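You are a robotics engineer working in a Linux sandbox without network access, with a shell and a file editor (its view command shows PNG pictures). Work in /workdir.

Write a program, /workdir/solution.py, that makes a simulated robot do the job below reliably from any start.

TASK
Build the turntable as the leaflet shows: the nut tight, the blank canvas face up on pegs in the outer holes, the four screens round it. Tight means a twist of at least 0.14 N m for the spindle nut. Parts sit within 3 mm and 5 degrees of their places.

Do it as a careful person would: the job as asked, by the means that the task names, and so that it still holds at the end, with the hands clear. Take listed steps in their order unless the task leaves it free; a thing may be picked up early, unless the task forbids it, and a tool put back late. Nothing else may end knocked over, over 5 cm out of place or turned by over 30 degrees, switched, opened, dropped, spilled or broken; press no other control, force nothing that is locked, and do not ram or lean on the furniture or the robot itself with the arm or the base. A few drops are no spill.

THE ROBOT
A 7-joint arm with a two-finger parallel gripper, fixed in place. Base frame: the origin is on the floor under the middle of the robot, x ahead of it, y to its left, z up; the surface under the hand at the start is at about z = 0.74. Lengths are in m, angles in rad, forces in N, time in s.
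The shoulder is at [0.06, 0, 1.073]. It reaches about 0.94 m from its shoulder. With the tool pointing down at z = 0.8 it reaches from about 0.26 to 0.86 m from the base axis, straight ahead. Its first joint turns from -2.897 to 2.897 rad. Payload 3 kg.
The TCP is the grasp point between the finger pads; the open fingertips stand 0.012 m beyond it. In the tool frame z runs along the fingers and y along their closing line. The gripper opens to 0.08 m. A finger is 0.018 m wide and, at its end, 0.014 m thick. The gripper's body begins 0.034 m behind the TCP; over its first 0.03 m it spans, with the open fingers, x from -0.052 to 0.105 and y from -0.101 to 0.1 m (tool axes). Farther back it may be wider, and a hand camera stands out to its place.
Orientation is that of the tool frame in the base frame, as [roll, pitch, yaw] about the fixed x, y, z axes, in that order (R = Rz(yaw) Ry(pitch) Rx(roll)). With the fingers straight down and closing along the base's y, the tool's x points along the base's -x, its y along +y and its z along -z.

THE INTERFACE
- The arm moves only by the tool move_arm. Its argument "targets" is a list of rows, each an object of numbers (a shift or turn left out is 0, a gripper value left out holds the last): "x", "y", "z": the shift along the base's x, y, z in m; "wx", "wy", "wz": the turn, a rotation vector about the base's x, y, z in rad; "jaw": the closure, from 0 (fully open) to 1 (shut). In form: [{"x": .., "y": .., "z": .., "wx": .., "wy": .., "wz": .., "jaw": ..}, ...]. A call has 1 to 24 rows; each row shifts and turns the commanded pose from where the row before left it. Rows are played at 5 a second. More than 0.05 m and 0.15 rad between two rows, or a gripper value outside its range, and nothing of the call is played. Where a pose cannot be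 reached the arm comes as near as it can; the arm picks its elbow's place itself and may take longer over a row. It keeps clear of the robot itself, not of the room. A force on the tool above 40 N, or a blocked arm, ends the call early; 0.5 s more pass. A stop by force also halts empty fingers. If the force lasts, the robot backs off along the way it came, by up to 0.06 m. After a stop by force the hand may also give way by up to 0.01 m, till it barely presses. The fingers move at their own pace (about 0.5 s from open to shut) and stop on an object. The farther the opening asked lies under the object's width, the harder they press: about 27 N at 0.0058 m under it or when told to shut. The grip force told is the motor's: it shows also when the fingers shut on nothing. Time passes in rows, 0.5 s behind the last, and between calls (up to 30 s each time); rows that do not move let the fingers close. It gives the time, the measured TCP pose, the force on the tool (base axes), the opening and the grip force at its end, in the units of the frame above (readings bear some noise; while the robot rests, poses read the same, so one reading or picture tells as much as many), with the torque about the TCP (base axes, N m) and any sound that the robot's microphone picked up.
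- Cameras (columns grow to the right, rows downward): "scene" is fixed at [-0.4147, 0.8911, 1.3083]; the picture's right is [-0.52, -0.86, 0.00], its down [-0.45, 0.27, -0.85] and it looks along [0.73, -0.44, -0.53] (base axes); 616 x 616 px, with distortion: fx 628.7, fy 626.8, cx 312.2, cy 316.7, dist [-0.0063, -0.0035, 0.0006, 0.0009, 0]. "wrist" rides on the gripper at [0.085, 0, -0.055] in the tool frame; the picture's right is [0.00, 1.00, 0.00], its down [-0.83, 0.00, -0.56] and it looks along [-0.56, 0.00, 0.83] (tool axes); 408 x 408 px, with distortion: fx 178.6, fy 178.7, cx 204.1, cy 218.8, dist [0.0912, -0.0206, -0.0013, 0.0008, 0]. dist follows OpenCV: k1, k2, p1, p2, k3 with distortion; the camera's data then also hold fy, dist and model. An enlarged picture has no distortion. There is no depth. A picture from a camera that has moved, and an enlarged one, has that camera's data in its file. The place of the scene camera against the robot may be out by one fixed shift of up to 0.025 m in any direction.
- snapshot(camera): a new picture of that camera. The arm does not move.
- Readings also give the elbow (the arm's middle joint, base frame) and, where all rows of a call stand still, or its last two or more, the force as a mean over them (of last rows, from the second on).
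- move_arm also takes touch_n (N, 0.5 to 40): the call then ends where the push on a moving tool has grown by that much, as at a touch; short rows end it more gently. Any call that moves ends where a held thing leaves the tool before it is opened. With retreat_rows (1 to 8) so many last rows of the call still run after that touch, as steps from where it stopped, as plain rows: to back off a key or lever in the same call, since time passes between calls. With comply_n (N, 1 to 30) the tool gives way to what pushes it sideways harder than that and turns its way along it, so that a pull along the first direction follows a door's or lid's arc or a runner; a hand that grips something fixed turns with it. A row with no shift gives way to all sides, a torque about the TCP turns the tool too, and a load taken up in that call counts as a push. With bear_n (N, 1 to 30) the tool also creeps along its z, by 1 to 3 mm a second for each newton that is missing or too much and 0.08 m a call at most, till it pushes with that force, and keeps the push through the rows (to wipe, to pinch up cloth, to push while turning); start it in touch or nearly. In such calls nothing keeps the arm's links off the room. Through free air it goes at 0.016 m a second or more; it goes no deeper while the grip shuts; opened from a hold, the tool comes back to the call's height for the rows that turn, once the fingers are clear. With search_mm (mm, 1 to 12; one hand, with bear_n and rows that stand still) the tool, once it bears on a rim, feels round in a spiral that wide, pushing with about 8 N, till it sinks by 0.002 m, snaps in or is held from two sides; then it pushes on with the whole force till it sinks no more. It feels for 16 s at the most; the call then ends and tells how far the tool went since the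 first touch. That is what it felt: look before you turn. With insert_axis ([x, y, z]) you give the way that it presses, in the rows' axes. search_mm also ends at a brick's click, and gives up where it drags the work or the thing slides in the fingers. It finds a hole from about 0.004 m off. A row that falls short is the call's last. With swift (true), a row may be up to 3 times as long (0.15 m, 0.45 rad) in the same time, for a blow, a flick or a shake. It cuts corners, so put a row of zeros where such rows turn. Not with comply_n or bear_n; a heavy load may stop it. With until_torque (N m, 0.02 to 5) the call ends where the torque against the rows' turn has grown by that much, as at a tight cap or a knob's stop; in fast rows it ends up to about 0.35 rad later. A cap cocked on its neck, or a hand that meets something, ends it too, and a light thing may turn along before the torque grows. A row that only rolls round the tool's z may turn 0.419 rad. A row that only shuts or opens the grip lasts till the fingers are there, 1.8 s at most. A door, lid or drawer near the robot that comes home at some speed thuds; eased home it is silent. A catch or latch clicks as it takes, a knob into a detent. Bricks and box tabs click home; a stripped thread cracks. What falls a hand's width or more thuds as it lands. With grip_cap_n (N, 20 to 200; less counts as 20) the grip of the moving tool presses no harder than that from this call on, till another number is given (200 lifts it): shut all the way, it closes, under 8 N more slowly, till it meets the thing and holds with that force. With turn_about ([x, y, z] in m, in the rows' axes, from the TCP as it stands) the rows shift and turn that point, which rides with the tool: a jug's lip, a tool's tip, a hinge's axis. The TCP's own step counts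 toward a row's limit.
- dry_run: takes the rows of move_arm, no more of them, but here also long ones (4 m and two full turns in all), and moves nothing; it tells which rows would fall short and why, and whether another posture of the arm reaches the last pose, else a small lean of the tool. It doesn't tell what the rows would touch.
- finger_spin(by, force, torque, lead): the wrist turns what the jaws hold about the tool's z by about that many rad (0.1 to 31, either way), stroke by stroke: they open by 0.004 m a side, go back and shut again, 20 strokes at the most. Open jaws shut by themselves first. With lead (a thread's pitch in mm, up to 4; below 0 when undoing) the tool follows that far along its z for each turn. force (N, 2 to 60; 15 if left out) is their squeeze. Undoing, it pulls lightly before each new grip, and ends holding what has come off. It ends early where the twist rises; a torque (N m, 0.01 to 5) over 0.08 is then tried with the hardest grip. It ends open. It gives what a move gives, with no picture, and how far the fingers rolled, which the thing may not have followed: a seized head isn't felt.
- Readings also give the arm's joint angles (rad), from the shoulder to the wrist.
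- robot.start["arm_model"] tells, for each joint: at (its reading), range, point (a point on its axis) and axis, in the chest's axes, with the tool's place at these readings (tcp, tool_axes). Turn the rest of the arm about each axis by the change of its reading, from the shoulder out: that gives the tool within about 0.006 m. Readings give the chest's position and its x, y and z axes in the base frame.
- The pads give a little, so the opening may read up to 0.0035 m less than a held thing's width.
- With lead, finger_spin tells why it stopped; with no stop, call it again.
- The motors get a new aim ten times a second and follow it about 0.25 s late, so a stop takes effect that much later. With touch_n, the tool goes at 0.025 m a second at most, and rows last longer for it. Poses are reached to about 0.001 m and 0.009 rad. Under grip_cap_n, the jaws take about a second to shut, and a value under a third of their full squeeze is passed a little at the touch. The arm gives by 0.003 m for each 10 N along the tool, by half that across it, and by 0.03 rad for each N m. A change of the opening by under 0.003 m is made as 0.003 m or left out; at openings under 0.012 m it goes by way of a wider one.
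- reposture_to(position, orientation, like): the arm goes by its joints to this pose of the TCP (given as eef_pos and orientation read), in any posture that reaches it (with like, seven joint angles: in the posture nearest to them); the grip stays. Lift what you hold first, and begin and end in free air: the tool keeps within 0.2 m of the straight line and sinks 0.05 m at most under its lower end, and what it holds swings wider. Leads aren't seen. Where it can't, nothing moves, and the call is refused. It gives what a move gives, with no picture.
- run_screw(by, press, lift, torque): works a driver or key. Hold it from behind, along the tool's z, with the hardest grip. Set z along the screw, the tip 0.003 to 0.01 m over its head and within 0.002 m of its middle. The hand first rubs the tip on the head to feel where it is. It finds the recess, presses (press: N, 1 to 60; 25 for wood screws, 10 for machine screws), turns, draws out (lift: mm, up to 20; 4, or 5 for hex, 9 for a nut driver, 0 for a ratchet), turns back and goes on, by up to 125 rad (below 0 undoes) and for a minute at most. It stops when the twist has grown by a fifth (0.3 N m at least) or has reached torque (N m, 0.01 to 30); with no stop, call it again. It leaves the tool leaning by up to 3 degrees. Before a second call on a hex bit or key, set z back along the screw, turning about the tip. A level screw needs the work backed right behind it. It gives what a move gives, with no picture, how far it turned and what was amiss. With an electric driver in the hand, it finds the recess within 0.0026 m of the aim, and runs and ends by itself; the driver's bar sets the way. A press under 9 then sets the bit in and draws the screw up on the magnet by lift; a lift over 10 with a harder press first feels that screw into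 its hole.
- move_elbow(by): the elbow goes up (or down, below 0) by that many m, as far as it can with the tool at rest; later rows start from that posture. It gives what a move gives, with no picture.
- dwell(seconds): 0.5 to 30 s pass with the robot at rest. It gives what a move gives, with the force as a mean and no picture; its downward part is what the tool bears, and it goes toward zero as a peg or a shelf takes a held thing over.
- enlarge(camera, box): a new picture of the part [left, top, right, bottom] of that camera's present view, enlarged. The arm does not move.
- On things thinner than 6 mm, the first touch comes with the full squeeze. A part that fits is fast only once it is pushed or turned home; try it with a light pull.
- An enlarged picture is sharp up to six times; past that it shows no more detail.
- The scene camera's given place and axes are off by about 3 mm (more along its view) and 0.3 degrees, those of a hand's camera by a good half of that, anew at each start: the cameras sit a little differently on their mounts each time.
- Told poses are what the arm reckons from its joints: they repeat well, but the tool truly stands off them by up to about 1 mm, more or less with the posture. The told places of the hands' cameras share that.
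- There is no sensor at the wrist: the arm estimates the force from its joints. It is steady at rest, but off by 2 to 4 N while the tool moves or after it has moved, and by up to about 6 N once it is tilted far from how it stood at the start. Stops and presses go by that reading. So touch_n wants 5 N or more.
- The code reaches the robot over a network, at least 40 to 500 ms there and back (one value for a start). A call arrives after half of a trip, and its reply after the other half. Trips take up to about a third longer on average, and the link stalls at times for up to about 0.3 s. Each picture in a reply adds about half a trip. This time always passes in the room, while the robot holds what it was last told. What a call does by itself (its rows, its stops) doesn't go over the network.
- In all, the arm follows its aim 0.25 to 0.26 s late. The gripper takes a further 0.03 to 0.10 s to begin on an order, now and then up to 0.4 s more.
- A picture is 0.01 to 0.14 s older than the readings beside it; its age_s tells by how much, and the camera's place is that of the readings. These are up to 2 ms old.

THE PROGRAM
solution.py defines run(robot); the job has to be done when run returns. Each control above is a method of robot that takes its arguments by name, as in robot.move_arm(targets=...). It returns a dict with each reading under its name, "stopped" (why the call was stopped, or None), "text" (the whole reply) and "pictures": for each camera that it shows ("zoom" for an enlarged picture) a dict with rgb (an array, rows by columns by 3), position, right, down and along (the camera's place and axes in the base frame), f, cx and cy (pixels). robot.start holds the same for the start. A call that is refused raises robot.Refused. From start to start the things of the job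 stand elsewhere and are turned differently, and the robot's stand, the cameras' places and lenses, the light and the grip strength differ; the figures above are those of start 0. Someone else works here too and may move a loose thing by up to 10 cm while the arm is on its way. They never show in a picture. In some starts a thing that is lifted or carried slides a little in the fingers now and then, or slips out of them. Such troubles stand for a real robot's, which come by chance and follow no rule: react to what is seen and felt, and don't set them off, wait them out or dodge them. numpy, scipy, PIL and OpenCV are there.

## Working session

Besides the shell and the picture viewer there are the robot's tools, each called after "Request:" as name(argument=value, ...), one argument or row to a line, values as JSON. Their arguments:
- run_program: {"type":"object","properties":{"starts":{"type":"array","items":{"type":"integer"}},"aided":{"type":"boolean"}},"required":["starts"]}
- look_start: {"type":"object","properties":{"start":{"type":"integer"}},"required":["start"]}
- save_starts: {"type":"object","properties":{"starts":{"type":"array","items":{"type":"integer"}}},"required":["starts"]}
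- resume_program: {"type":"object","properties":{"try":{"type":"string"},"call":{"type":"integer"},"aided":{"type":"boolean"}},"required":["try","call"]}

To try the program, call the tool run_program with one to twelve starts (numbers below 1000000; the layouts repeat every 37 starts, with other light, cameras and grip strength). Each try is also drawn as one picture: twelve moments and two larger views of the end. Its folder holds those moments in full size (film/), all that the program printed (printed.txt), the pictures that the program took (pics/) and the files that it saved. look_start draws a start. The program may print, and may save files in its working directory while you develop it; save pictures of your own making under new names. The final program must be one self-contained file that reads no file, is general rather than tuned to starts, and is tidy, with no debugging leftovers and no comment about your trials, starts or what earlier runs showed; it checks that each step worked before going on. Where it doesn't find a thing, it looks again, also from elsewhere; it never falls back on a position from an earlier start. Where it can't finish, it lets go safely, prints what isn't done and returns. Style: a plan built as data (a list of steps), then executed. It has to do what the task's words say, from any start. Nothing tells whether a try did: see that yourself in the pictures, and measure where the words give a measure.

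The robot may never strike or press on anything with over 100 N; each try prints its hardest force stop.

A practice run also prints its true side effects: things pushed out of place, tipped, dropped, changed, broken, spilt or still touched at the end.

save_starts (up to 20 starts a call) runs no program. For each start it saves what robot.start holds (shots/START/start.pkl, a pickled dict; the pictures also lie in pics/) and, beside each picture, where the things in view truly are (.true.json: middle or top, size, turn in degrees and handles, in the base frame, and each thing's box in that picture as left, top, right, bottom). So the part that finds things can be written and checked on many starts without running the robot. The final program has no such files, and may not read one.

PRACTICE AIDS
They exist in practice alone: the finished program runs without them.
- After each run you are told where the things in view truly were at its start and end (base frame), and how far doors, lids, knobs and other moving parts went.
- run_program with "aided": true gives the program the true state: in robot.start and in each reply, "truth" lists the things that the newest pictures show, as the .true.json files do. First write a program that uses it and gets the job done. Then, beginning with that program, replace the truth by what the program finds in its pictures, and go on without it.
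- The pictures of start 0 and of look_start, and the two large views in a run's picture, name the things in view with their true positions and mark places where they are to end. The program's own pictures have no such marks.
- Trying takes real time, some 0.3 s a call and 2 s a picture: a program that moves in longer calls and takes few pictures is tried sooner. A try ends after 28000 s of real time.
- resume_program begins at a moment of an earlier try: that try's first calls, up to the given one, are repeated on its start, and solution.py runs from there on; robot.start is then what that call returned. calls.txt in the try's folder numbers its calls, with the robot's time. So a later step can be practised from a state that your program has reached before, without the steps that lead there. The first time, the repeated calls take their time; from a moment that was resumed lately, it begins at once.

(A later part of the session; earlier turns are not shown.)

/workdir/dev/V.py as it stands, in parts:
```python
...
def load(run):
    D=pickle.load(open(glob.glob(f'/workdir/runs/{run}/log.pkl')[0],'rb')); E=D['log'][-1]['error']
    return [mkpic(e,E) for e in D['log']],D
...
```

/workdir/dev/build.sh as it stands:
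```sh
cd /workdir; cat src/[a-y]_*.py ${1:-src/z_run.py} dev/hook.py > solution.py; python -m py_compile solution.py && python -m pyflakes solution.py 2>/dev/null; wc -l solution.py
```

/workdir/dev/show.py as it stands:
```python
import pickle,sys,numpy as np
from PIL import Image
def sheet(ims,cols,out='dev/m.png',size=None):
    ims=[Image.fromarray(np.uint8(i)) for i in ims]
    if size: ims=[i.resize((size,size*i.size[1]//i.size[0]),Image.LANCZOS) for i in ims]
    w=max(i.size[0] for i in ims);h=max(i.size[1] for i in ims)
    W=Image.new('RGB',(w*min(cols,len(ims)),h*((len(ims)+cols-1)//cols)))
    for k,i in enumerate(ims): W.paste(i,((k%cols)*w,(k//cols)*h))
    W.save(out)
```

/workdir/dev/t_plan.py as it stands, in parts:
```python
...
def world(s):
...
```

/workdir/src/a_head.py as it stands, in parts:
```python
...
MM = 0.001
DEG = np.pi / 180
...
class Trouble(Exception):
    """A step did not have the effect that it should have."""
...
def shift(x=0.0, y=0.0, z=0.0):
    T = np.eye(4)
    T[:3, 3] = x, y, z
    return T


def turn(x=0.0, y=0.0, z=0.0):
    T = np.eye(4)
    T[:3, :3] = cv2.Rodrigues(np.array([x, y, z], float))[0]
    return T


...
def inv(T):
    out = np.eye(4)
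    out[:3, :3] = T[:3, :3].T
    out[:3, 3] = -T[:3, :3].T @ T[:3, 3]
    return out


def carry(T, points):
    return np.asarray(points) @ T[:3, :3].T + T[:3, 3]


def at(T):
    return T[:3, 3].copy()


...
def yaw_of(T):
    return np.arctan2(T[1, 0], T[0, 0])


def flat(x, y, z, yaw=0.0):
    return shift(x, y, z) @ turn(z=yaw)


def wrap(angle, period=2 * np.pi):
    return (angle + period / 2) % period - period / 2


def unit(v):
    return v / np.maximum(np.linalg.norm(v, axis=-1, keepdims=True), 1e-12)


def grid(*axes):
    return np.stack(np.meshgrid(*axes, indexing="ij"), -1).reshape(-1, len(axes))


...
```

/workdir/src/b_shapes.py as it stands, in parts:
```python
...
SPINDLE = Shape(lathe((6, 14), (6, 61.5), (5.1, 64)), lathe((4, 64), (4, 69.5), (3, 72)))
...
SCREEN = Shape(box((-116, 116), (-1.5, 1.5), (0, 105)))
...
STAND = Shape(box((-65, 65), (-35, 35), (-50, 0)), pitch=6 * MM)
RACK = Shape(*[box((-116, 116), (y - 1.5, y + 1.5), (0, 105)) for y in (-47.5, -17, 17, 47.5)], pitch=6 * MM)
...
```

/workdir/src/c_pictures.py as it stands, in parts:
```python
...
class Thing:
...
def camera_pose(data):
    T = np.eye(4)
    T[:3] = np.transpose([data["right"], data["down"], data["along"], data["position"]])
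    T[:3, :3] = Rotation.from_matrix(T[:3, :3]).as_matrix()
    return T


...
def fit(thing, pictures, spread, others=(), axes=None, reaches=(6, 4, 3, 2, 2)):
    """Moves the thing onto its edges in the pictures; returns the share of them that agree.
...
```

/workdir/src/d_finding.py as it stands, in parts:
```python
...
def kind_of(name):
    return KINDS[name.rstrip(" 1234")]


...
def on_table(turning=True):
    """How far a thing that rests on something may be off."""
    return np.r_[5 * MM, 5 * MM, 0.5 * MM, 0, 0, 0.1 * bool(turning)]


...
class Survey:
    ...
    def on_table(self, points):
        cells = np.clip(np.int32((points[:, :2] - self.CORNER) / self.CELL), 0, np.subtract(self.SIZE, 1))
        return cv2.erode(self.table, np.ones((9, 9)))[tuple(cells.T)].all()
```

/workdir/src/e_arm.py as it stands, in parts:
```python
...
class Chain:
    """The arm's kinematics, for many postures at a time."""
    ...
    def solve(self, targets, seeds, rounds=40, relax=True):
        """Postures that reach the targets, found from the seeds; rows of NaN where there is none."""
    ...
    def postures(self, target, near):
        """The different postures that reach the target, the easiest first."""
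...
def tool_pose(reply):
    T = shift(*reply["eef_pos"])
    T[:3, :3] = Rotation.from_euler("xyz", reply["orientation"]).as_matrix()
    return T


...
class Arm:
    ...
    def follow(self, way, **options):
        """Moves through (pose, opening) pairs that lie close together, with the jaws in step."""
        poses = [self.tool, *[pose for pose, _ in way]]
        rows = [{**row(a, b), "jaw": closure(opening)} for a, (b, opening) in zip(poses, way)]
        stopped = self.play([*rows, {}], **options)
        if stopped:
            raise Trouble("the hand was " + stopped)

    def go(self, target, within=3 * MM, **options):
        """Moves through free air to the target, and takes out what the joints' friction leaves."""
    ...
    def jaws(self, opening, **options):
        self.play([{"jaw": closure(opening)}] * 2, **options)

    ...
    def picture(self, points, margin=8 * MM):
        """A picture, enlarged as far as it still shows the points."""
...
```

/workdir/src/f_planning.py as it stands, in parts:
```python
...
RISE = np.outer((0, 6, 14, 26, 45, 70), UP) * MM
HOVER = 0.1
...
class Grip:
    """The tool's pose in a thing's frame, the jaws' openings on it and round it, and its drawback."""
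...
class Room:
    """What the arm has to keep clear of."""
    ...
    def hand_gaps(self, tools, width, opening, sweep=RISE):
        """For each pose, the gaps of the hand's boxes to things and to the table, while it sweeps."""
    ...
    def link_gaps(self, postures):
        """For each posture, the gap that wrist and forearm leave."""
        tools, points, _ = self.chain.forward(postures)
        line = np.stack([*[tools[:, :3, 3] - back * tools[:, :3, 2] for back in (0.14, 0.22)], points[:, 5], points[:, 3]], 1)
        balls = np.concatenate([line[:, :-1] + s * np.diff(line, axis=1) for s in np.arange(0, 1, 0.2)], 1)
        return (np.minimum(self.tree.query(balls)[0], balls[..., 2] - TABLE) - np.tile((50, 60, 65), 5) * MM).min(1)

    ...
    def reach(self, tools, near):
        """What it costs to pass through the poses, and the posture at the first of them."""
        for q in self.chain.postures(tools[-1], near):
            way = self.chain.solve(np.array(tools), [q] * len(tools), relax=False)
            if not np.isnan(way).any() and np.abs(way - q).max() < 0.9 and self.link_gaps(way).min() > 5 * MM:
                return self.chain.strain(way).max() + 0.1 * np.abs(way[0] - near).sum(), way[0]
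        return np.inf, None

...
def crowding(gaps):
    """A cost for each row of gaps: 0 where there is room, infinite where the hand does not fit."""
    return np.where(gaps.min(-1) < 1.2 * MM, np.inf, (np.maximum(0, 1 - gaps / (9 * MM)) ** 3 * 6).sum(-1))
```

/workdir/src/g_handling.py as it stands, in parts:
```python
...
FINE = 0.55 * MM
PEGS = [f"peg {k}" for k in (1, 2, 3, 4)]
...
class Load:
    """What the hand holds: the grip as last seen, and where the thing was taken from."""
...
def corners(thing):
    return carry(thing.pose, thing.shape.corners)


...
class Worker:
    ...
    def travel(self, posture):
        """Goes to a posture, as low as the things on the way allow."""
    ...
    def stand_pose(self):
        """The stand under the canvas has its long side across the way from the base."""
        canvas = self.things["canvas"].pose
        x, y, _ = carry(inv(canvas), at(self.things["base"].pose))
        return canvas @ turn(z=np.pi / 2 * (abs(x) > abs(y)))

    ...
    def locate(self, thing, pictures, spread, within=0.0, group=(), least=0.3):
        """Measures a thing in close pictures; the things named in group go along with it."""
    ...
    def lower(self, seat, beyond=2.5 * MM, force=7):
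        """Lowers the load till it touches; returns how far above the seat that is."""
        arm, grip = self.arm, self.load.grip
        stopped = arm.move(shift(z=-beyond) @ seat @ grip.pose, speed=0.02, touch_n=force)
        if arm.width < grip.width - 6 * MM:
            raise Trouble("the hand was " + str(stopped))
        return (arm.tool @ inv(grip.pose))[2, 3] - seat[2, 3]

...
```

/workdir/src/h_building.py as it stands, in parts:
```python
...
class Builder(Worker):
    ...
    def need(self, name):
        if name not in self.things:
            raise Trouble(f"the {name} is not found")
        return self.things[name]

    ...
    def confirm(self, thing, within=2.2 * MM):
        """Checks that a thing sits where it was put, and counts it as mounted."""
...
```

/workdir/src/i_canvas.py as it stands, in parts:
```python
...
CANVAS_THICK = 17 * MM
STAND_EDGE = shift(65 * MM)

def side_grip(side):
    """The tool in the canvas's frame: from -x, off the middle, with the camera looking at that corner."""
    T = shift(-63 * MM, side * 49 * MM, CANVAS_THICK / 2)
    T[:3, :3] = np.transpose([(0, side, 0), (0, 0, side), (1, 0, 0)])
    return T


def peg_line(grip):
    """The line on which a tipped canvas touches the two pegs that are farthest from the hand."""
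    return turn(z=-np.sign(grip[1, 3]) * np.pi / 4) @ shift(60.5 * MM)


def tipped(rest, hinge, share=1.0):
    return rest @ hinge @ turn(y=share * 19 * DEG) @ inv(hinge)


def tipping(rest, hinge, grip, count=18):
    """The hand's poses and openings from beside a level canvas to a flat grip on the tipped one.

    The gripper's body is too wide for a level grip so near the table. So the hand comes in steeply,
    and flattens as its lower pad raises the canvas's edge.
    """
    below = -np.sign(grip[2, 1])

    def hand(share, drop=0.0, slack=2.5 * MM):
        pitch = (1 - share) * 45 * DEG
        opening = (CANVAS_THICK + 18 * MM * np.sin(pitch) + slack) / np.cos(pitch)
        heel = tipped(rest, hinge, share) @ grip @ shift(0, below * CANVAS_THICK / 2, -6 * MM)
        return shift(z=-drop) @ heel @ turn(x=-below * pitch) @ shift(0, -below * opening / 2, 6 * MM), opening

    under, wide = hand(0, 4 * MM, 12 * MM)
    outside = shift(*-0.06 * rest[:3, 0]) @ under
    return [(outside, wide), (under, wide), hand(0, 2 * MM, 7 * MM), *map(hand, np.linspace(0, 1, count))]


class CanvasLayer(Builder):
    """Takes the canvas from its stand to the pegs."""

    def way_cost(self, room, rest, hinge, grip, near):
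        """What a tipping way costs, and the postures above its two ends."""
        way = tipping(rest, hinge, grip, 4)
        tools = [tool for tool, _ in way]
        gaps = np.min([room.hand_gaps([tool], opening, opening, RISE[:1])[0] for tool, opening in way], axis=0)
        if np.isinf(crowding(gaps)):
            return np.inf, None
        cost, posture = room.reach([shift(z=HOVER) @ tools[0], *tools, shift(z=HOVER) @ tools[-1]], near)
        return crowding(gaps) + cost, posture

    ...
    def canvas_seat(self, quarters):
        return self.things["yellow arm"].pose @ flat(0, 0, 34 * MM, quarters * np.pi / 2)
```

```bash
cd /workdir && cat > /tmp/tc2.py <<'E'
exec(open('dev/t_plan.py').read().split("if __name__")[0])
class A: pass
for s in map(int,sys.argv[1:]):
    st,W=world(s); B=W['base'].pose; w=CanvasLayer.__new__(CanvasLayer); w.arm=A(); ch=w.arm.chain=Chain(st); w.arm.joints=np.array(st['joint angles']); w.load=None; w.things=W
    for n,T in [('slide ring',shift(z=.014)),('hub',shift(z=.026)),('yellow arm',shift(z=.04)),('orange arm',flat(0,0,.04,np.pi/2)),('collar',shift(z=.054)),('nut',shift(z=.064))]+[(f'peg {k+1}',turn(z=k*np.pi/2)@shift(.08,0,.064)) for k in range(4)]: W[n].pose=B@T
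    room=w.room(W['canvas']); g=side_grip(-1); print(s,ch.low,ch.high)
    for k in range(4):
        rest=w.canvas_seat(k); way=tipping(rest,peg_line(g),g,4); tools=[t for t,_ in way]
        gaps=np.min([room.hand_gaps([tool], o, o, RISE[:1])[0] for tool, o in way], axis=0)
        print('  ',round(yaw_of(rest)/DEG),(gaps*1e3).round(0).clip(-99,99))
        for q in ch.postures(tools[-1],w.arm.joints):
            Q=ch.solve(np.array(tools),[q]*len(tools),relax=False); print('       ',q.round(1),Q[0].round(1),Q[2].round(1),(room.link_gaps(np.nan_to_num(Q))*1e3).round().min())
E
OMP_NUM_THREADS=1 python /tmp/tc2.py 0 2 17 26 32
```

```text
0 [-2.8623 -1.7279 -2.8623  0.1047 -2.8623 -0.576  -3.6477] [2.8623 1.7279 2.8623 3.0369 2.8623 3.1241 2.0769]
   -46 [29. 28. 27.  0.  8. 57. 45. 39.]
        [ 1.4  0.8  0.   1.7 -0.9  1.8  0.8] [ 1.3  0.6  0.1  1.9 -0.7  1.3  1.1] [ 1.2  0.5  0.1  2.  -0.8  1.2  1. ] 45.0
   44 [29. 28. 27. 10.  8. 57. 45. 39.]
   134 [29. 28. 27. 10.  8. 57. 45. 39.]
        [ 0.6  0.7 -0.1  1.9  1.3  1.5  1.9] [nan nan nan nan nan nan nan] [nan nan nan nan nan nan nan] 84.0
   -136 [29. 28. 27.  0.  8. 57. 45. 39.]
2 [-2.8623 -1.7279 -2.8623  0.1047 -2.8623 -0.576  -3.6477] [2.8623 1.7279 2.8623 3.0369 2.8623 3.1241 2.0769]
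   -46 [29. 28. 27.  0.  8. 57. 45. 39.]
        [ 1.3  0.8 -0.1  1.6 -1.   1.7  0.7] [ 1.2  0.7  0.1  1.8 -0.8  1.2  0.9] [ 1.1  0.6  0.   1.9 -0.8  1.1  0.9] 52.0
   44 [29. 28. 27. 10.  8. 57. 45. 39.]
   134 [29. 28. 27. 10.  8. 57. 45. 39.]
   -136 [29. 28. 27. 10.  8. 57. 45. 39.]
17 [-2.8623 -1.7279 -2.8623  0.1047 -2.8623 -0.576  -3.6477] [2.8623 1.7279 2.8623 3.0369 2.8623 3.1241 2.0769]
   -45 [29. 28. 27.  0.  8. 57. 45. 39.]
        [ 1.5  0.6 -0.   2.  -0.8  1.7  0.9] [ 1.4  0.4  0.1  2.2 -0.7  1.2  1.1] [ 1.3  0.4  0.   2.3 -0.8  1.1  1.1] 55.0
   45 [29. 28. 27. 10.  8. 57. 45. 39.]
   135 [29. 28. 27. 10.  8. 57. 45. 39.]
        [ 0.6  0.6 -0.1  2.1  1.3  1.5  1.8] [nan nan nan nan nan nan nan] [nan nan nan nan nan nan nan] 84.0
   -135 [29. 28. 27. 10.  8. 57. 45. 39.]
        [ 1.   1.2 -0.2  0.8  0.4  2.4  1.5] [ 1.2  1.  -0.4  1.3  0.4  1.8  1.6] [ 1.3  0.8 -0.4  1.6  0.4  1.6  1.6] 5.0
26 [-2.8623 -1.7279 -2.8623  0.1047 -2.8623 -0.576  -3.6477] [2.8623 1.7279 2.8623 3.0369 2.8623 3.1241 2.0769]
   -45 [29. 28. 27.  0.  8. 57. 45. 39.]
        [ 1.4  0.8  0.   1.7 -0.9  1.8  0.8] [ 1.2  0.6  0.1  1.9 -0.8  1.3  1. ] [ 1.2  0.6  0.1  2.  -0.8  1.2  1. ] 55.0
   45 [29. 28. 27. 10.  8. 57. 45. 39.]
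   135 [29. 28. 27. 10.  8. 57. 45. 39.]
        [ 0.7  0.7 -0.2  1.8  1.3  1.6  1.9] [nan nan nan nan nan nan nan] [nan nan nan nan nan nan nan] 84.0
   -135 [29. 28. 27. 10.  8. 57. 45. 39.]
32 [-2.8623 -1.7279 -2.8623  0.1047 -2.8623 -0.576  -3.6477] [2.8623 1.7279 2.8623 3.0369 2.8623 3.1241 2.0769]
   -136 [29. 28. 27.  0.  8. 57. 45. 39.]
   -46 [29. 28. 27.  0.  8. 57. 45. 39.]
        [ 1.4  0.7 -0.   1.8 -0.9  1.7  0.8] [ 1.2  0.6  0.1  2.  -0.8  1.2  1. ] [ 1.1  0.5  0.   2.1 -0.8  1.1  1. ] 44.0
   44 [29. 28. 27. 10.  8. 57. 45. 39.]
   134 [29. 28. 27. 10.  8. 57. 45. 39.]
        [ 0.6  0.8 -0.1  1.8  1.3  1.6  1.9] [nan nan nan nan nan nan nan] [nan nan nan nan nan nan nan] 84.0
```

```bash
cd /workdir && cat > /tmp/h.py <<'E'
exec(open('dev/V.py').read())
res=[]
for s in range(37):
    st=pickle.load(open(f'shots/{s}/start.pkl','rb')); d=st['pictures']['scene']; T=tool_pose(st); C=camera_pose(d); v=unit(at(T)-at(C))
    res.append((abs(v@T[:3,0]),np.linalg.norm(at(T)-at(C)),s))
res.sort(reverse=True); print(res[:6]); ims=[]
for _,_,s in sorted(res[:12],key=lambda r:r[1])[:3]:
    st=pickle.load(open(f'shots/{s}/start.pkl','rb')); d=st['pictures']['scene']; T=tool_pose(st); C=camera_pose(d)
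    pr=lambda P:(lambda l:l[:,:2]/l[:,2:]*d['f']+[d['cx'],d['cy']])(carry(inv(C)@T,P))
    c=pr(np.array([[0,0,-.08]]))[0].astype(int); k=3; R=110
    im=cv2.copyMakeBorder(np.uint8(d['rgb']),R,R,R,R,0)[c[1]:c[1]+2*R,c[0]:c[0]+2*R]; im=cv2.resize(im,None,fx=k,fy=k,interpolation=cv2.INTER_CUBIC)
    def line(a,b,col): 
        u=(pr(np.array([a,b])*MM)-c+R)*k; cv2.line(im,tuple(u[0].astype(int)),tuple(u[1].astype(int)),col,1)
    for z in (-33,-65,-100,-128): line((0,-103,z),(0,103,z),(255,0,0))
    for y in (-103,103,-55,55): line((0,y,-33),(0,y,-128),(255,0,0))
    line((0,-40,12),(0,40,12),(0,255,0)); ims.append(im)
sheet(ims,3)
E
python /tmp/h.py
```

```text
[(np.float64(0.9878924946423461), np.float64(0.9469217074288666), 30), (np.float64(0.9810534455994081), np.float64(1.0456120408641056), 25), (np.float64(0.9714311835577247), np.float64(1.04807788355637), 11), (np.float64(0.960437047429212), np.float64(1.300395693625598), 6), (np.float64(0.9521335277334216), np.float64(1.116757319205923), 5), (np.float64(0.951711869902574), np.float64(1.4915474280089116), 18)]
```

View /workdir/dev/m.png

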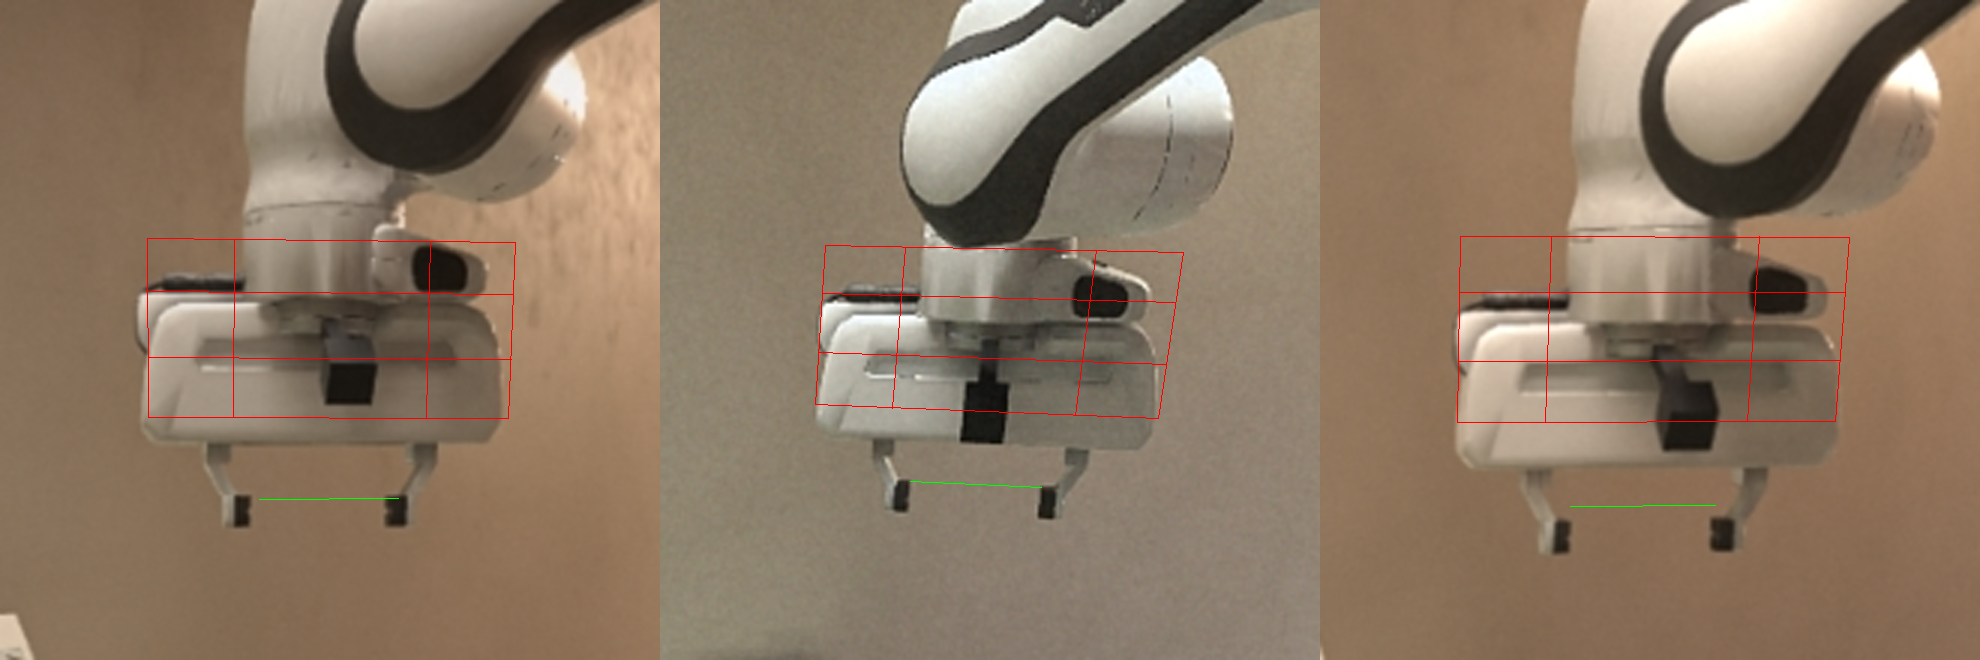

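```bash
cd /workdir && python - <<'E'
def sub(f,a,b,n=1):
    s=open(f).read(); assert s.count(a)>=1,(f,a); open(f,'w').write(s.replace(a,b) if n==0 else s.replace(a,b,n))
f='src/i_canvas.py'
sub(f,'STAND_EDGE = shift(65 * MM)','STAND_EDGE = shift(65 * MM), 19 * DEG')
sub(f,'@ shift(60.5 * MM)','@ shift(60.5 * MM), 25 * DEG')
sub(f,'''    return rest @ hinge @ turn(y=share * 19 * DEG) @ inv(hinge)''','''    """A canvas tipped from its rest by a share of the angle; a hinge is a frame and an angle about its y."""
    frame, angle = hinge
    return rest @ frame @ turn(y=share * angle) @ inv(frame)''')
E
OMP_NUM_THREADS=1 python /tmp/tc.py $(seq 0 36) | cut -c1-150
```

```text
0 0.2s cost inf put inf yaw 45 -> -46 side -1.0 cam -1.0 [ 1.4  0.1  0.   2.5 -1.9  0.5  0.8] None
     -1.0 45 [ 5. 11. 16. 11. 29. 33. 22. 15.] 1.6669018304840892 [inf, np.float64(inf), np.float64(inf), inf]
     -1.0 -135 [ 5. 11. 16. 11. 29.  8.  0.  0.] inf [inf, np.float64(inf), np.float64(inf), inf]
     1.0 45 [ 5. 11. 16. 11. 29.  8.  0.  0.] inf [inf, np.float64(2.2), np.float64(0.3), np.float64(inf)]
     1.0 -135 [ 5. 11. 16. 11. 29. 33. 21. 16.] inf [inf, np.float64(2.2), np.float64(0.3), np.float64(inf)]
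1 0.3s cost 3.1 put 1.5 yaw 45 -> 45 side -1.0 cam -1.0 [ 1.5  0.2  0.1  2.3 -1.6  0.6  0.7] [ 1.2 -0.2 -0.1  2.7 -2.3  0.3  0.9]
2 0.2s cost inf put inf yaw 45 -> -46 side -1.0 cam -1.0 [ 1.1  0.2  0.1  2.3 -2.   0.3  0.8] None
     -1.0 45 [ 5. 11. 16. 11. 29. 32. 21. 17.] 2.2748948799477935 [inf, np.float64(inf), np.float64(inf), np.float64(inf)]
     -1.0 -135 [ 5. 11. 16. 11. 29.  8.  0.  0.] inf [inf, np.float64(inf), np.float64(inf), np.float64(inf)]
     1.0 45 [ 5. 11. 16. 11. 29.  8.  0.  0.] inf [inf, np.float64(inf), np.float64(0.4), np.float64(inf)]
     1.0 -135 [ 5. 11. 16.  0. 29. 33. 22. 21.] inf [inf, np.float64(inf), np.float64(0.4), np.float64(inf)]
3 0.3s cost 2.1 put 0.7 yaw 45 -> -42 side -1.0 cam -1.0 [ 1.4  0.2  0.1  2.4 -1.7  0.5  0.7] [ 1.3  0.4  0.1  1.9 -0.7  1.4  0.9]
4 0.2s cost 2.2 put 0.4 yaw 0 -> -88 side -1.0 cam -1.0 [ 0.6  0.2 -0.   2.4 -1.8  0.4  0.8] [ 0.5  0.4  0.   1.9 -0.7  1.3  0.9]
5 0.2s cost inf put inf yaw 45 -> -45 side -1.0 cam -1.0 [ 1.4  0.1  0.   2.5 -1.8  0.5  0.8] None
     -1.0 45 [ 5. 11. 16. 11. 29. 32. 21. 15.] 1.7565010209942846 [inf, np.float64(inf), np.float64(inf), np.float64(inf)]
     -1.0 -135 [ 5. 11. 16. 11. 29.  8.  0.  0.] inf [inf, np.float64(inf), np.float64(inf), np.float64(inf)]
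     1.0 45 [ 5. 11. 16. 11. 29.  8.  0.  0.] inf [inf, np.float64(inf), np.float64(0.3), np.float64(inf)]
     1.0 -135 [ 5. 11. 16. 11. 29. 34. 22. 21.] inf [inf, np.float64(inf), np.float64(0.3), np.float64(inf)]
6 0.2s cost inf put inf yaw 45 -> -45 side -1.0 cam -1.0 [ 1.2  0.1  0.   2.5 -2.   0.4  0.8] None
     -1.0 45 [ 5. 11. 16. 11. 29. 33. 21. 19.] 1.9505966308320195 [inf, np.float64(inf), np.float64(inf), np.float64(inf)]
     -1.0 -135 [ 5. 11. 16. 11. 29.  8.  0.  0.] inf [inf, np.float64(inf), np.float64(inf), np.float64(inf)]
     1.0 45 [ 5. 11. 16. 11. 29.  8.  0.  0.] inf [inf, np.float64(inf), np.float64(0.3), np.float64(inf)]
     1.0 -135 [ 5. 11. 16. 11. 29. 35. 24. 16.] inf [inf, np.float64(inf), np.float64(0.3), np.float64(inf)]
7 0.3s cost 2.1 put 0.4 yaw 45 -> -44 side -1.0 cam -1.0 [ 1.4  0.1  0.   2.5 -1.8  0.5  0.8] [ 1.3  0.3  0.1  2.2 -0.7  1.3  1. ]
8 0.2s cost inf put inf yaw 45 -> -43 side -1.0 cam -1.0 [ 1.4  0.1  0.   2.5 -1.8  0.5  0.8] None
     -1.0 45 [ 5. 11. 16. 11. 29. 34. 24. 15.] 1.7048727175307254 [inf, np.float64(inf), np.float64(inf), np.float64(inf)]
     -1.0 -135 [ 5. 11. 16. 11. 29.  8.  0.  0.] inf [inf, np.float64(inf), np.float64(inf), np.float64(inf)]
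     1.0 45 [ 5. 11. 16. 11. 29.  8.  0.  0.] inf [inf, np.float64(inf), np.float64(0.3), np.float64(inf)]
     1.0 -135 [ 5. 11. 16.  9. 29. 32. 21. 16.] inf [inf, np.float64(inf), np.float64(0.3), np.float64(inf)]
9 0.2s cost 3.6 put 2.0 yaw 0 -> -2 side -1.0 cam -1.0 [ 0.9  0.1  0.   2.6 -1.6  0.6  0.8] [ 0.3 -0.3 -0.2  2.8 -2.4  0.3  0.9]
10 0.2s cost 3.3 put 1.7 yaw 45 -> 44 side -1.0 cam -1.0 [ 1.5  0.2  0.1  2.4 -1.7  0.5  0.7] [ 1.  -0.  -0.1  2.5 -2.4  0.2  1. ]
11 0.2s cost 3.2 put 1.7 yaw 45 -> 48 side -1.0 cam -1.0 [ 1.5  0.2  0.1  2.3 -1.6  0.6  0.7] [ 1.2 -0.1 -0.1  2.7 -2.4  0.3  1. ]
12 0.2s cost 3.1 put 1.4 yaw 45 -> 45 side -1.0 cam -1.0 [ 1.5  0.2  0.1  2.3 -1.6  0.6  0.7] [ 1.2 -0.1 -0.1  2.7 -2.3  0.3  0.9]
13 0.2s cost 3.1 put 1.2 yaw 45 -> -140 side -1.0 cam -1.0 [ 1.5 -0.   0.1  2.6 -1.8  0.5  0.8] [ 1.4  0.8 -0.6  1.5  0.5  1.8  1.6]
14 0.2s cost 2.7 put 1.2 yaw 45 -> 45 side -1.0 cam -1.0 [ 1.5  0.2  0.1  2.3 -1.6  0.6  0.7] [ 1.2 -0.1 -0.1  2.6 -2.2  0.3  0.9]
15 0.2s cost 3.2 put 1.6 yaw 45 -> -43 side -1.0 cam -1.0 [ 1.4  0.3  0.   2.2 -1.7  0.4  0.6] [ 1.3  0.7  0.1  1.5 -0.7  1.5  0.8]
16 0.3s cost 2.6 put 0.4 yaw 45 -> -47 side -1.0 cam -1.0 [ 1.3  0.   0.   2.6 -2.   0.4  0.9] [ 1.2  0.2  0.1  2.2 -0.7  1.3  0.9]
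17 0.3s cost 2.8 put 1.2 yaw 45 -> -135 side -1.0 cam -1.0 [ 1.5 -0.   0.1  2.6 -1.8  0.5  0.8] [ 1.3  0.9 -0.5  1.2  0.4  1.9  1.6]
18 0.2s cost 2.9 put 1.3 yaw 45 -> 44 side -1.0 cam -1.0 [ 1.5  0.2  0.1  2.3 -1.6  0.6  0.7] [ 1.2 -0.2 -0.1  2.8 -2.2  0.3  0.9]
19 0.3s cost 1.9 put 0.4 yaw 45 -> -41 side -1.0 cam -1.0 [ 1.5  0.1  0.1  2.5 -1.7  0.6  0.8] [ 1.5  0.2  0.1  2.2 -0.6  1.3  1.1]
20 0.3s cost 2.6 put 1.3 yaw 45 -> -135 side -1.0 cam -1.0 [ 1.5  0.1  0.1  2.5 -1.7  0.6  0.8] [ 1.5  0.8 -0.6  1.3  0.5  1.9  1.6]
21 0.2s cost 3.3 put 1.5 yaw 45 -> 43 side -1.0 cam -1.0 [ 1.4  0.2  0.1  2.3 -1.7  0.5  0.7] [ 1.   0.1 -0.   2.4 -2.4  0.2  1. ]
22 0.3s cost 2.1 put 0.4 yaw 45 -> -41 side -1.0 cam -1.0 [ 1.4  0.1  0.   2.5 -1.8  0.5  0.8] [ 1.3  0.3  0.1  2.  -0.7  1.3  0.9]
23 0.2s cost 2.8 put 1.4 yaw 0 -> 0 side -1.0 cam -1.0 [ 0.9  0.2 -0.   2.3 -1.6  0.6  0.7] [ 0.4 -0.2 -0.1  2.7 -2.2  0.3  0.9]
24 0.2s cost 1.6 put 0.4 yaw 180 -> 91 side 1.0 cam 1.0 [ 0.3  0.8  0.   1.3  0.2  1.8 -1.3] [-0.5  0.1 -0.   2.4  0.7  1.2 -1. ]
25 0.2s cost 3.0 put 1.4 yaw 45 -> 45 side -1.0 cam -1.0 [ 1.5  0.2  0.1  2.3 -1.6  0.6  0.7] [ 1.2 -0.1 -0.1  2.7 -2.3  0.3  0.9]
26 0.2s cost inf put inf yaw 45 -> -45 side -1.0 cam -1.0 [ 1.3  0.2  0.   2.4 -1.9  0.4  0.7] None
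     -1.0 45 [ 5. 11. 16. 11. 29. 32. 21. 15.] 1.7419880052890666 [inf, np.float64(inf), np.float64(inf), np.float64(inf)]
     -1.0 -135 [ 5. 11. 16. 11. 29.  8.  0.  0.] inf [inf, np.float64(inf), np.float64(inf), np.float64(inf)]
     1.0 45 [ 5. 11. 16. 11. 29.  8.  0.  0.] inf [inf, np.float64(inf), np.float64(0.5), np.float64(inf)]
     1.0 -135 [ 5. 11. 16. 11. 29. 34. 23. 20.] inf [inf, np.float64(inf), np.float64(0.5), np.float64(inf)]
27 0.2s cost inf put inf yaw 45 -> -45 side -1.0 cam -1.0 [ 1.3  0.   0.   2.6 -2.   0.4  0.9] None
     -1.0 45 [ 5. 11. 16. 11. 29. 34. 24. 19.] 1.8702677882697176 [inf, np.float64(inf), np.float64(inf), np.float64(inf)]
     -1.0 -135 [ 5. 11. 16. 11. 29.  7.  0.  0.] inf [inf, np.float64(inf), np.float64(inf), np.float64(inf)]
     1.0 45 [ 5. 11. 16. 11. 29.  7.  0.  0.] inf [inf, np.float64(inf), np.float64(0.5), np.float64(inf)]
     1.0 -135 [ 5. 11. 16. 11. 29. 32. 20. 20.] inf [inf, np.float64(inf), np.float64(0.5), np.float64(inf)]
28 0.2s cost inf put inf yaw 45 -> -42 side -1.0 cam -1.0 [ 1.4  0.2  0.1  2.3 -1.7  0.5  0.7] None
     -1.0 45 [ 5. 11. 16. 11. 29. 33. 21. 15.] 1.6682684990569063 [inf, np.float64(inf), np.float64(inf), np.float64(inf)]
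     -1.0 -135 [ 5. 11. 16. 11. 29.  8.  0.  0.] inf [inf, np.float64(inf), np.float64(inf), np.float64(inf)]
     1.0 45 [ 5. 11. 16. 11. 29.  8.  0.  0.] inf [inf, np.float64(2.1), np.float64(0.4), np.float64(inf)]
     1.0 -135 [ 5. 11. 16. 11. 29. 34. 23. 15.] inf [inf, np.float64(2.1), np.float64(0.4), np.float64(inf)]
29 0.3s cost 2.2 put 0.8 yaw 45 -> -46 side -1.0 cam -1.0 [ 1.4  0.2  0.1  2.4 -1.7  0.5  0.7] [ 1.4  0.3  0.1  2.1 -0.6  1.4  1. ]
30 0.2s cost inf put inf yaw 45 -> -43 side -1.0 cam -1.0 [ 1.4  0.2  0.1  2.3 -1.7  0.5  0.7] None
     -1.0 45 [ 5. 11. 16. 11. 29. 34. 21. 13.] 1.5405010012896625 [inf, np.float64(inf), np.float64(inf), np.float64(inf)]
     -1.0 -135 [ 5. 11. 16. 11. 29.  8.  0.  0.] inf [inf, np.float64(inf), np.float64(inf), np.float64(inf)]
     1.0 45 [ 5. 11. 16. 11. 29.  8.  0.  0.] inf [inf, np.float64(2.3), np.float64(0.4), np.float64(inf)]
     1.0 -135 [ 5. 11. 16. 11. 29. 36. 26. 16.] inf [inf, np.float64(2.3), np.float64(0.4), np.float64(inf)]
31 0.2s cost 2.8 put 0.3 yaw 0 -> -90 side -1.0 cam -1.0 [ 0.3  0.2  0.1  2.4 -2.2  0.3  0.9] [ 0.3  0.3  0.1  2.1 -0.8  1.2  0.8]
32 0.2s cost inf put inf yaw 45 -> -136 side -1.0 cam -1.0 [ 1.3  0.   0.   2.6 -2.   0.4  0.9] None
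     -1.0 45 [ 5. 11. 16. 11. 29. 38. 28. 20.] 2.0850136689927616 [inf, inf, np.float64(inf), np.float64(inf)]
     -1.0 -135 [ 5. 11. 16. 11. 29.  7.  0.  0.] inf [inf, inf, np.float64(inf), np.float64(inf)]
     1.0 45 [ 5. 11. 16. 11. 29.  7.  0.  0.] inf [inf, np.float64(2.2), np.float64(inf), np.float64(0.3)]
     1.0 -135 [ 5. 11. 16. 11. 29. 33. 21. 21.] inf [inf, np.float64(2.2), np.float64(inf), np.float64(0.3)]
33 0.2s cost 3.5 put 1.8 yaw 45 -> 43 side -1.0 cam -1.0 [ 1.4  0.2  0.1  2.4 -1.7  0.5  0.7] [ 1.1 -0.2 -0.1  2.7 -2.4  0.3  1. ]
34 0.2s cost 3.9 put 1.8 yaw 45 -> 44 side -1.0 cam -1.0 [ 1.4  0.2  0.1  2.4 -1.7  0.5  0.7] [ 1.1 -0.1 -0.1  2.7 -2.4  0.2  1. ]
35 0.2s cost 2.6 put 1.4 yaw 45 -> -135 side -1.0 cam -1.0 [ 1.5  0.1  0.1  2.5 -1.7  0.6  0.8] [ 1.4  0.9 -0.5  1.2  0.5  2.   1.6]
36 0.3s cost 2.8 put 1.3 yaw 45 -> -138 side -1.0 cam -1.0 [ 1.4  0.1  0.   2.5 -1.9  0.5  0.8] [ 1.2  0.9 -0.4  1.1  0.4  2.   1.6]
```

```bash
cd /workdir && cat > /tmp/tc2.py <<'E'
exec(open('dev/t_plan.py').read().split("if __name__")[0])
class A: pass
for s in map(int,sys.argv[1:]):
    st,W=world(s); B=W['base'].pose; w=CanvasLayer.__new__(CanvasLayer); w.arm=A(); ch=w.arm.chain=Chain(st); w.arm.joints=np.array(st['joint angles']); w.load=None; w.things=W
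    for n,T in [('slide ring',shift(z=.014)),('hub',shift(z=.026)),('yellow arm',shift(z=.04)),('orange arm',flat(0,0,.04,np.pi/2)),('collar',shift(z=.054)),('nut',shift(z=.064))]+[(f'peg {k+1}',turn(z=k*np.pi/2)@shift(.08,0,.064)) for k in range(4)]: W[n].pose=B@T
    g=side_grip(-1)
    k=min(range(4),key=lambda k:abs(wrap(yaw_of(w.canvas_seat(k))+np.pi/4)))
    rest=w.canvas_seat(k); way=tipping(rest,peg_line(g),g,4)
    print(s,'stand at',carry(inv(rest),at(W['stand'].pose)).round(3))
    for n,t in W.items():
        if n=='canvas': continue
        room=Room(ch,[t]); G=np.array([room.hand_gaps([tool], o, o, RISE[:1])[0][3] for tool, o in way])
        if G.min()<.012: print('    ',n,(G*1e3).round(0))
    print(carry(inv(rest)@way[-1][0],grid((-33,33),(103,),(-128,-100,-33))*MM)*1e3+[0,0,814])
E
OMP_NUM_THREADS=1 python /tmp/tc2.py 0 2 5 6 8 26 27 28 30 32 | grep -v '^ *\[' ; python /tmp/tc2.py 0 | tail -6
```

```text
0 stand at [-0.232 -0.04  -0.024]
     base [37. 24. 24. 24. 21. 14. 11.]
     stand [ 0. 31. 29. 27. 23. 22. 23.]
2 stand at [-0.242 -0.006 -0.024]
     base [37. 24. 24. 24. 21. 14. 11.]
     stand [ 0. 37. 36. 34. 29. 27. 26.]
5 stand at [-0.245 -0.005 -0.024]
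     base [37. 24. 24. 24. 21. 14. 11.]
     stand [ 0. 37. 37. 36. 31. 28. 27.]
6 stand at [-0.233  0.043 -0.024]
     base [37. 24. 24. 24. 21. 14. 11.]
     stand [ 0. 32. 30. 28. 23. 23. 26.]
8 stand at [-0.235  0.022 -0.024]
     base [37. 24. 24. 24. 21. 14. 11.]
     stand [ 0. 34. 32. 30. 25. 24. 25.]
26 stand at [-0.245 -0.006 -0.024]
     base [37. 24. 24. 24. 21. 14. 11.]
     stand [ 0. 37. 37. 36. 30. 28. 27.]
27 stand at [-0.235  0.008 -0.024]
     base [37. 24. 24. 24. 21. 14. 11.]
     stand [ 0. 33. 31. 29. 24. 24. 24.]
28 stand at [-0.236  0.047 -0.024]
     base [37. 24. 24. 24. 21. 14. 11.]
     stand [ 0. 36. 34. 33. 27. 27. 29.]
30 stand at [-0.247 -0.008 -0.024]
     base [37. 24. 24. 24. 21. 14. 11.]
     stand [ 0. 37. 37. 36. 31. 29. 28.]
32 stand at [-0.232 -0.053 -0.024]
     base [37. 24. 24. 24. 21. 14. 11.]
     stand [ 0. 31. 29. 27. 23. 23. 23.]
[[-205.1612  -30.1612  816.9143]
 [-178.4729  -31.4729  808.5469]
 [-114.6116  -34.6116  788.5249]
 [-202.0693  -93.0693  836.6375]
 [-175.381   -94.381   828.2701]
 [-111.5197  -97.5197  808.2481]]
```

```bash
cd /workdir && sed -i 's/shift(60.5 \* MM), 25 \* DEG/shift(60.5 * MM), 21 * DEG/; s/\*-0.06 \* rest/*-28 * MM * rest/' src/i_canvas.py && OMP_NUM_THREADS=1 python /tmp/tc.py $(seq 0 36) | cut -c1-150 | awk '{printf "%s:%s/%s>%s  ", $1,$4,$6,$10} END {print ""}'
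```

```text
0:2.1/0.4>-46  1:1.9/0.4>-45  2:2.8/0.3>-46  3:1.8/0.3>-42  4:2.2/0.3>-88  5:2.2/0.4>-45  6:2.3/0.3>-45  7:2.1/0.3>-44  8:2.1/0.3>-43  9:1.9/0.4>-92  10:1.8/0.4>-46  11:1.7/0.4>-42  12:1.9/0.4>-45  13:2.4/0.4>-50  14:1.8/0.4>-45  15:2.0/0.4>-43  16:2.5/0.3>-47  17:2.0/0.4>-45  18:1.9/0.4>-46  19:1.9/0.4>-41  20:1.9/0.4>-45  21:2.0/0.4>-47  22:2.0/0.3>-41  23:1.5/0.4>-90  24:1.6/0.4>91  25:1.8/0.4>-45  26:2.1/0.4>-45  27:2.2/0.3>-45  28:2.2/0.3>-42  29:1.8/0.4>-46  30:1.8/0.4>-43  31:2.7/0.3>-90  32:2.5/0.4>-46  33:1.9/0.4>-47  34:2.3/0.4>-46  35:1.8/0.4>-45  36:2.0/0.4>-48  
```

```bash
cd /workdir && python - <<'E'
s=open('src/i_canvas.py').read()
a=s.index('    def way_cost')
s=s[:a]+'''    def way_cost(self, rest, hinge, grip, near):
        """What a tipping way costs, and the postures above its open and its shut end."""
        room, way = self.room(self.things["canvas"]), tipping(rest, hinge, grip, 4)
        tools = [shift(z=HOVER) @ way[0][0], *[tool for tool, _ in way], shift(z=HOVER) @ way[-1][0]]
        crowded = crowding(np.min([room.hand_gaps([tool], opening, opening, RISE[:1])[0] for tool, opening in way], axis=0))
        cost, posture = room.reach(tools, near) if np.isfinite(crowded) else (np.inf, None)
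        return crowded + cost, posture

    def canvas_seat(self, quarters):
        return self.things["yellow arm"].pose @ flat(0, 0, 34 * MM, quarters * np.pi / 2)

    def plan_canvas(self):
        """The best way to take the canvas: its pose, the grip, the arm's posture and the side of the cross."""
        plans, near = [], self.arm.joints
        for grip in map(side_grip, (-1, 1)):
            puts = [self.way_cost(self.canvas_seat(k), peg_line(grip), grip, near)[0] for k in range(4)]
            for rest in (self.stand_pose() @ turn(z=k * np.pi) for k in range(2)):
                cost, posture = self.way_cost(rest, STAND_EDGE, grip, near)
                plans.append((cost + min(puts), rest, grip, posture, np.argmin(puts)))
        cost, *plan = min(plans, key=lambda plan: plan[0])
        if np.isinf(cost):
            raise Trouble("there is no way to take the canvas")
        return plan

    def take_canvas(self, canvas, grip, posture):
        arm, pictures = self.arm, []
        arm.jaws(tipping(canvas.pose, STAND_EDGE, grip)[0][1])
        self.travel(posture)
        for height, within in ((HOVER, 8 * MM), (0.04, 2 * MM)):
            arm.go(shift(z=height) @ tipping(canvas.pose, STAND_EDGE, grip)[0][0], 10 * MM)
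            pictures.append(arm.picture(corners(canvas)))
            self.locate(canvas, pictures, on_table(), within, ["stand"])
        (outside, _), (under, _), *raising = tipping(canvas.pose, STAND_EDGE, grip)
        arm.go(outside, MM, touch_n=8)
        arm.go(under, MM, touch_n=8)
        arm.follow(raising, touch_n=15)
        arm.jaws(0, grip_cap_n=60)
        if not -7 * MM < arm.width - CANVAS_THICK < 3 * MM:
            raise Trouble("the fingers did not get the canvas")
        self.load = Load(canvas, Grip(grip, arm.width, 0.03), canvas.pose)
        arm.go(shift(z=0.05) @ arm.tool, speed=0.05)

    def see_canvas(self):
        """Measures how the canvas sits in the fingers, where it may also sag."""
        arm, canvas, grip = self.arm, self.load.thing, self.load.grip
        canvas.pose = arm.tool @ inv(grip.pose)
        side = np.sign(grip.pose[1, 3])
        pictures = [arm.picture(carry(canvas.pose, grid((x,), (side * 0.075,), (0, CANVAS_THICK))), 0.03) for x in (-0.07, 0, 0.07)]
        pictures.append(arm.picture(corners(canvas)))
        fit(canvas, pictures, np.array([3 * MM, 2 * MM, 3 * MM, 0.05, 0.05, 0.05]), axes=arm.tool, reaches=(30, 20, 12, 8, 5, 3, 2))
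        grip.pose = inv(canvas.pose) @ arm.tool

    def lay_canvas(self):
        arm, canvas = self.arm, self.need("canvas")
        canvas.pose, grip, posture, quarters = self.plan_canvas()
        self.take_canvas(canvas, grip, posture)
        self.see_canvas()
        hinge = peg_line(grip)
        posture = self.way_cost(self.canvas_seat(quarters), hinge, grip, arm.joints)[1]
        self.travel(arm.chain.solve(shift(z=HOVER) @ tipped(self.canvas_seat(quarters), hinge) @ grip, posture)[0])
        for height in (0.06, 0.025):
            arm.go(shift(z=height) @ tipped(self.canvas_seat(quarters), hinge) @ self.load.grip.pose, MM)
            self.see_canvas()
            self.picture(np.concatenate([corners(self.things[name]) for name in PEGS]))
        rest = self.canvas_seat(quarters)
        arm.go(shift(z=0.016) @ tipped(rest, hinge) @ self.load.grip.pose, FINE)
        self.lower(tipped(rest, hinge), 0, 6)
        arm.picture(corners(canvas))
        arm.follow(tipping(rest, hinge, self.load.grip.pose)[::-1][:-1], touch_n=15)
        arm.go(tipping(rest, hinge, self.load.grip.pose)[0][0], touch_n=8)
        canvas.pose, self.load = rest, None
        arm.go(shift(z=0.07) @ arm.tool)
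        self.confirm(canvas)
'''
open('src/i_canvas.py','w').write(s)
E
cat > dev/resume.py <<'E'

def restore(robot, run, cls):
    import pickle
    D = pickle.load(open(f'/workdir/runs/{run}/log.pkl', 'rb')); b = cls(robot)
    b.arm.error = D['log'][-1]['error']; b.mounted = D['mounted']
    SH = lambda n: {'spindle': SPINDLE, 'stand': STAND, 'screen': SCREEN, 'rack': RACK}.get(n.rstrip(' 1234')) or kind_of(n).shape
    b.things = {n: Thing(n, SH(n), T) for n, T in D['things']}
    return b
E
cat dev/resume.py - > /tmp/r.py <<'E'
def run(robot):
    b = restore(robot, '018_start20', CanvasLayer)
    b.lay_canvas()
E
sh dev/build.sh /tmp/r.py; tail -3 runs/018_start20/calls.txt | cut -c1-200; tail -3 runs/018_start17/calls.txt | cut -c1-200
```

```text
1566 solution.py
400 692.1 s move_arm
401 693.5 s move_arm
402 693.7 s enlarge
355 625.1 s move_arm
356 626.4 s move_arm
357 626.7 s enlarge
```

Request:
resume_program(
  try="018_start20",
  call=401,
  aided=true,
)

```text
start 20: the program ran to its end; ended at 694 s after 1 calls; force stops 0; side effects: none; picture: runs/019_start20/film.png
truly, at the start (base frame, m): turntable base middle [0.273, 0.405, 0.776], turned -45.0 degrees; slide ring middle [0.41, 0.265, 0.746], turned -64.0 degrees; hub middle [0.672, 0.39, 0.756], turned 34.0 degrees; yellow arm middle [0.456, 0.154, 0.747], turned 52.0 degrees; orange arm middle [0.65, 0.067, 0.747], turned -129.0 degrees; brass collar middle [0.509, 0.116, 0.744], turned -138.0 degrees; canvas peg middle [0.345, 0.147, 0.763], turned -21.0 degrees; canvas peg middle [0.586, 0.447, 0.763], turned -16.0 degrees; canvas peg middle [0.495, -0.003, 0.763], turned -29.0 degrees; canvas peg middle [0.71, 0.226, 0.763], turned -43.0 degrees; blank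 canvas middle [0.108, 0.596, 0.798], turned -45.0 degrees; splash screen middle [-0.043, 0.747, 0.799], turned 45.0 degrees; splash screen middle [-0.02, 0.725, 0.799], turned 45.0 degrees; splash screen middle [0.004, 0.701, 0.799], turned 45.0 degrees; splash screen middle [0.025, 0.68, 0.799], turned 45.0 degrees; spindle nut middle [0.528, 0.042, 0.748], turned -176.0 degrees
truly, at the end (base frame, m): turntable base middle [0.272, 0.404, 0.776], turned -45.0 degrees; slide ring middle [0.272, 0.404, 0.76], turned -61.0 degrees; hub middle [0.272, 0.404, 0.782], turned -46.0 degrees; yellow arm middle [0.272, 0.404, 0.787], turned 134.0 degrees; orange arm middle [0.272, 0.404, 0.787], turned -136.0 degrees; brass collar middle [0.272, 0.404, 0.798], turned -3.0 degrees; canvas peg middle [0.216, 0.462, 0.804], turned -38.0 degrees; canvas peg middle [0.215, 0.348, 0.804], turned 28.0 degrees; canvas peg middle [0.327, 0.347, 0.804], turned 105.0 degrees; canvas peg middle [0.329, 0.459, 0.804], turned 1.0 degrees; blank canvas middle [0.108, 0.596, 0.798], turned -45.0 degrees; splash screen middle [-0.043, 0.747, 0.799], turned 45.0 degrees; splash screen middle [-0.02, 0.725, 0.799], turned 45.0 degrees; splash screen middle [0.004, 0.701, 0.799], turned 45.0 degrees; splash screen middle [0.025, 0.68, 0.799], turned 45.0 degrees; spindle nut middle [0.272, 0.404, 0.812], turned 128.0 degrees
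Traceback (most recent call last):
  File "solution.py", line 1561, in run
    try: _run(Spy(robot))
         ~~~~^^^^^^^^^^^^
  File "solution.py", line 1502, in run
    b.lay_canvas()
    ~~~~~~~~~~~~^^
  File "solution.py", line 1473, in lay_canvas
    canvas.pose, grip, posture, quarters = self.plan_canvas()
                                           ~~~~~~~~~~~~~~~~^^
  File "solution.py", line 1440, in plan_canvas
    raise Trouble("there is no way to take the canvas")
<run_path>.Trouble: there is no way to take the canvas
```

```bash
cd /workdir && cat > /tmp/tc3.py <<'E'
exec(open('dev/V.py').read()); exec(open('dev/resume.py').read())
class A: pass
class C(CanvasLayer):
    def __init__(s,r): s.arm=A(); s.load=None
w=restore(None,'018_start20',C); st=pickle.load(open('shots/20/start.pkl','rb')); ch=w.arm.chain=Chain(st); w.arm.joints=np.array(st['joint angles'])
for n,t in w.things.items(): print(n,at(t.pose),round(yaw_of(t.pose)/DEG,1))
print(w.plan_canvas())
E
python /tmp/tc3.py; cat runs/019_start20/trace.txt | head; python - <<'E'
import pickle
D=pickle.load(open('/workdir/runs/019_start20/log.pkl','rb')); print(len(D['log']))
E
```

```text
base [0.2731 0.4049 0.7405] 44.7
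spindle [0.2731 0.4049 0.7405] 44.7
leaflet [0.3797 0.6744 0.7405] -43.9
holder [0.5788 0.2796 0.7403] 134.9
rack [-0.0092  0.7143  0.7457] 44.8
yellow arm [0.2724 0.4031 0.7804] 133.9
hub [0.2724 0.4031 0.7664] 44.3
slide ring [0.2724 0.4031 0.7544] 44.2
stand [0.108  0.5963 0.7886] 44.8
canvas [0.108  0.5963 0.7886] 44.8
orange arm [0.2719 0.403  0.7804] 43.8
nut [0.2731 0.4049 0.8045] 44.8
collar [0.2725 0.4035 0.795 ] 134.4
peg 1 [0.3279 0.3455 0.8044] 133.9
peg 2 [0.2169 0.4607 0.8044] 133.9
peg 3 [0.3297 0.4584 0.8044] 43.8
peg 4 [0.2142 0.3477 0.8044] 43.8
[array([[ 0.7096, -0.7046, -0.    ,  0.108 ],
       [ 0.7046,  0.7096,  0.    ,  0.5963],
       [ 0.    , -0.    ,  1.    ,  0.7886],
       [ 0.    ,  0.    ,  0.    ,  1.    ]]), array([[ 0.    ,  0.    ,  1.    , -0.063 ],
       [-1.    ,  0.    ,  0.    , -0.049 ],
       [ 0.    , -1.    ,  0.    ,  0.0085],
       [ 0.    ,  0.    ,  0.    ,  1.    ]]), array([ 1.4768,  0.1304,  0.0878,  2.4668, -1.7009,  0.5363,  0.7557]), np.int64(2)]
   0.0 c1 Traceback (most recent call last):
  File "solution.py", line 1561, in run
    try: _run(Spy(robot))
         ~~~~^^^^^^^^^^^^
  File "solution.py", line 1502, in run
    b.lay_canvas()
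    ~~~~~~~~~~~~^^
  File "solution.py", line 1473, in lay_canvas
    canvas.pose, grip, posture, quarters = self.plan_canvas()
                                           ~~~~~~~~~~~~~~~~^^
0
```

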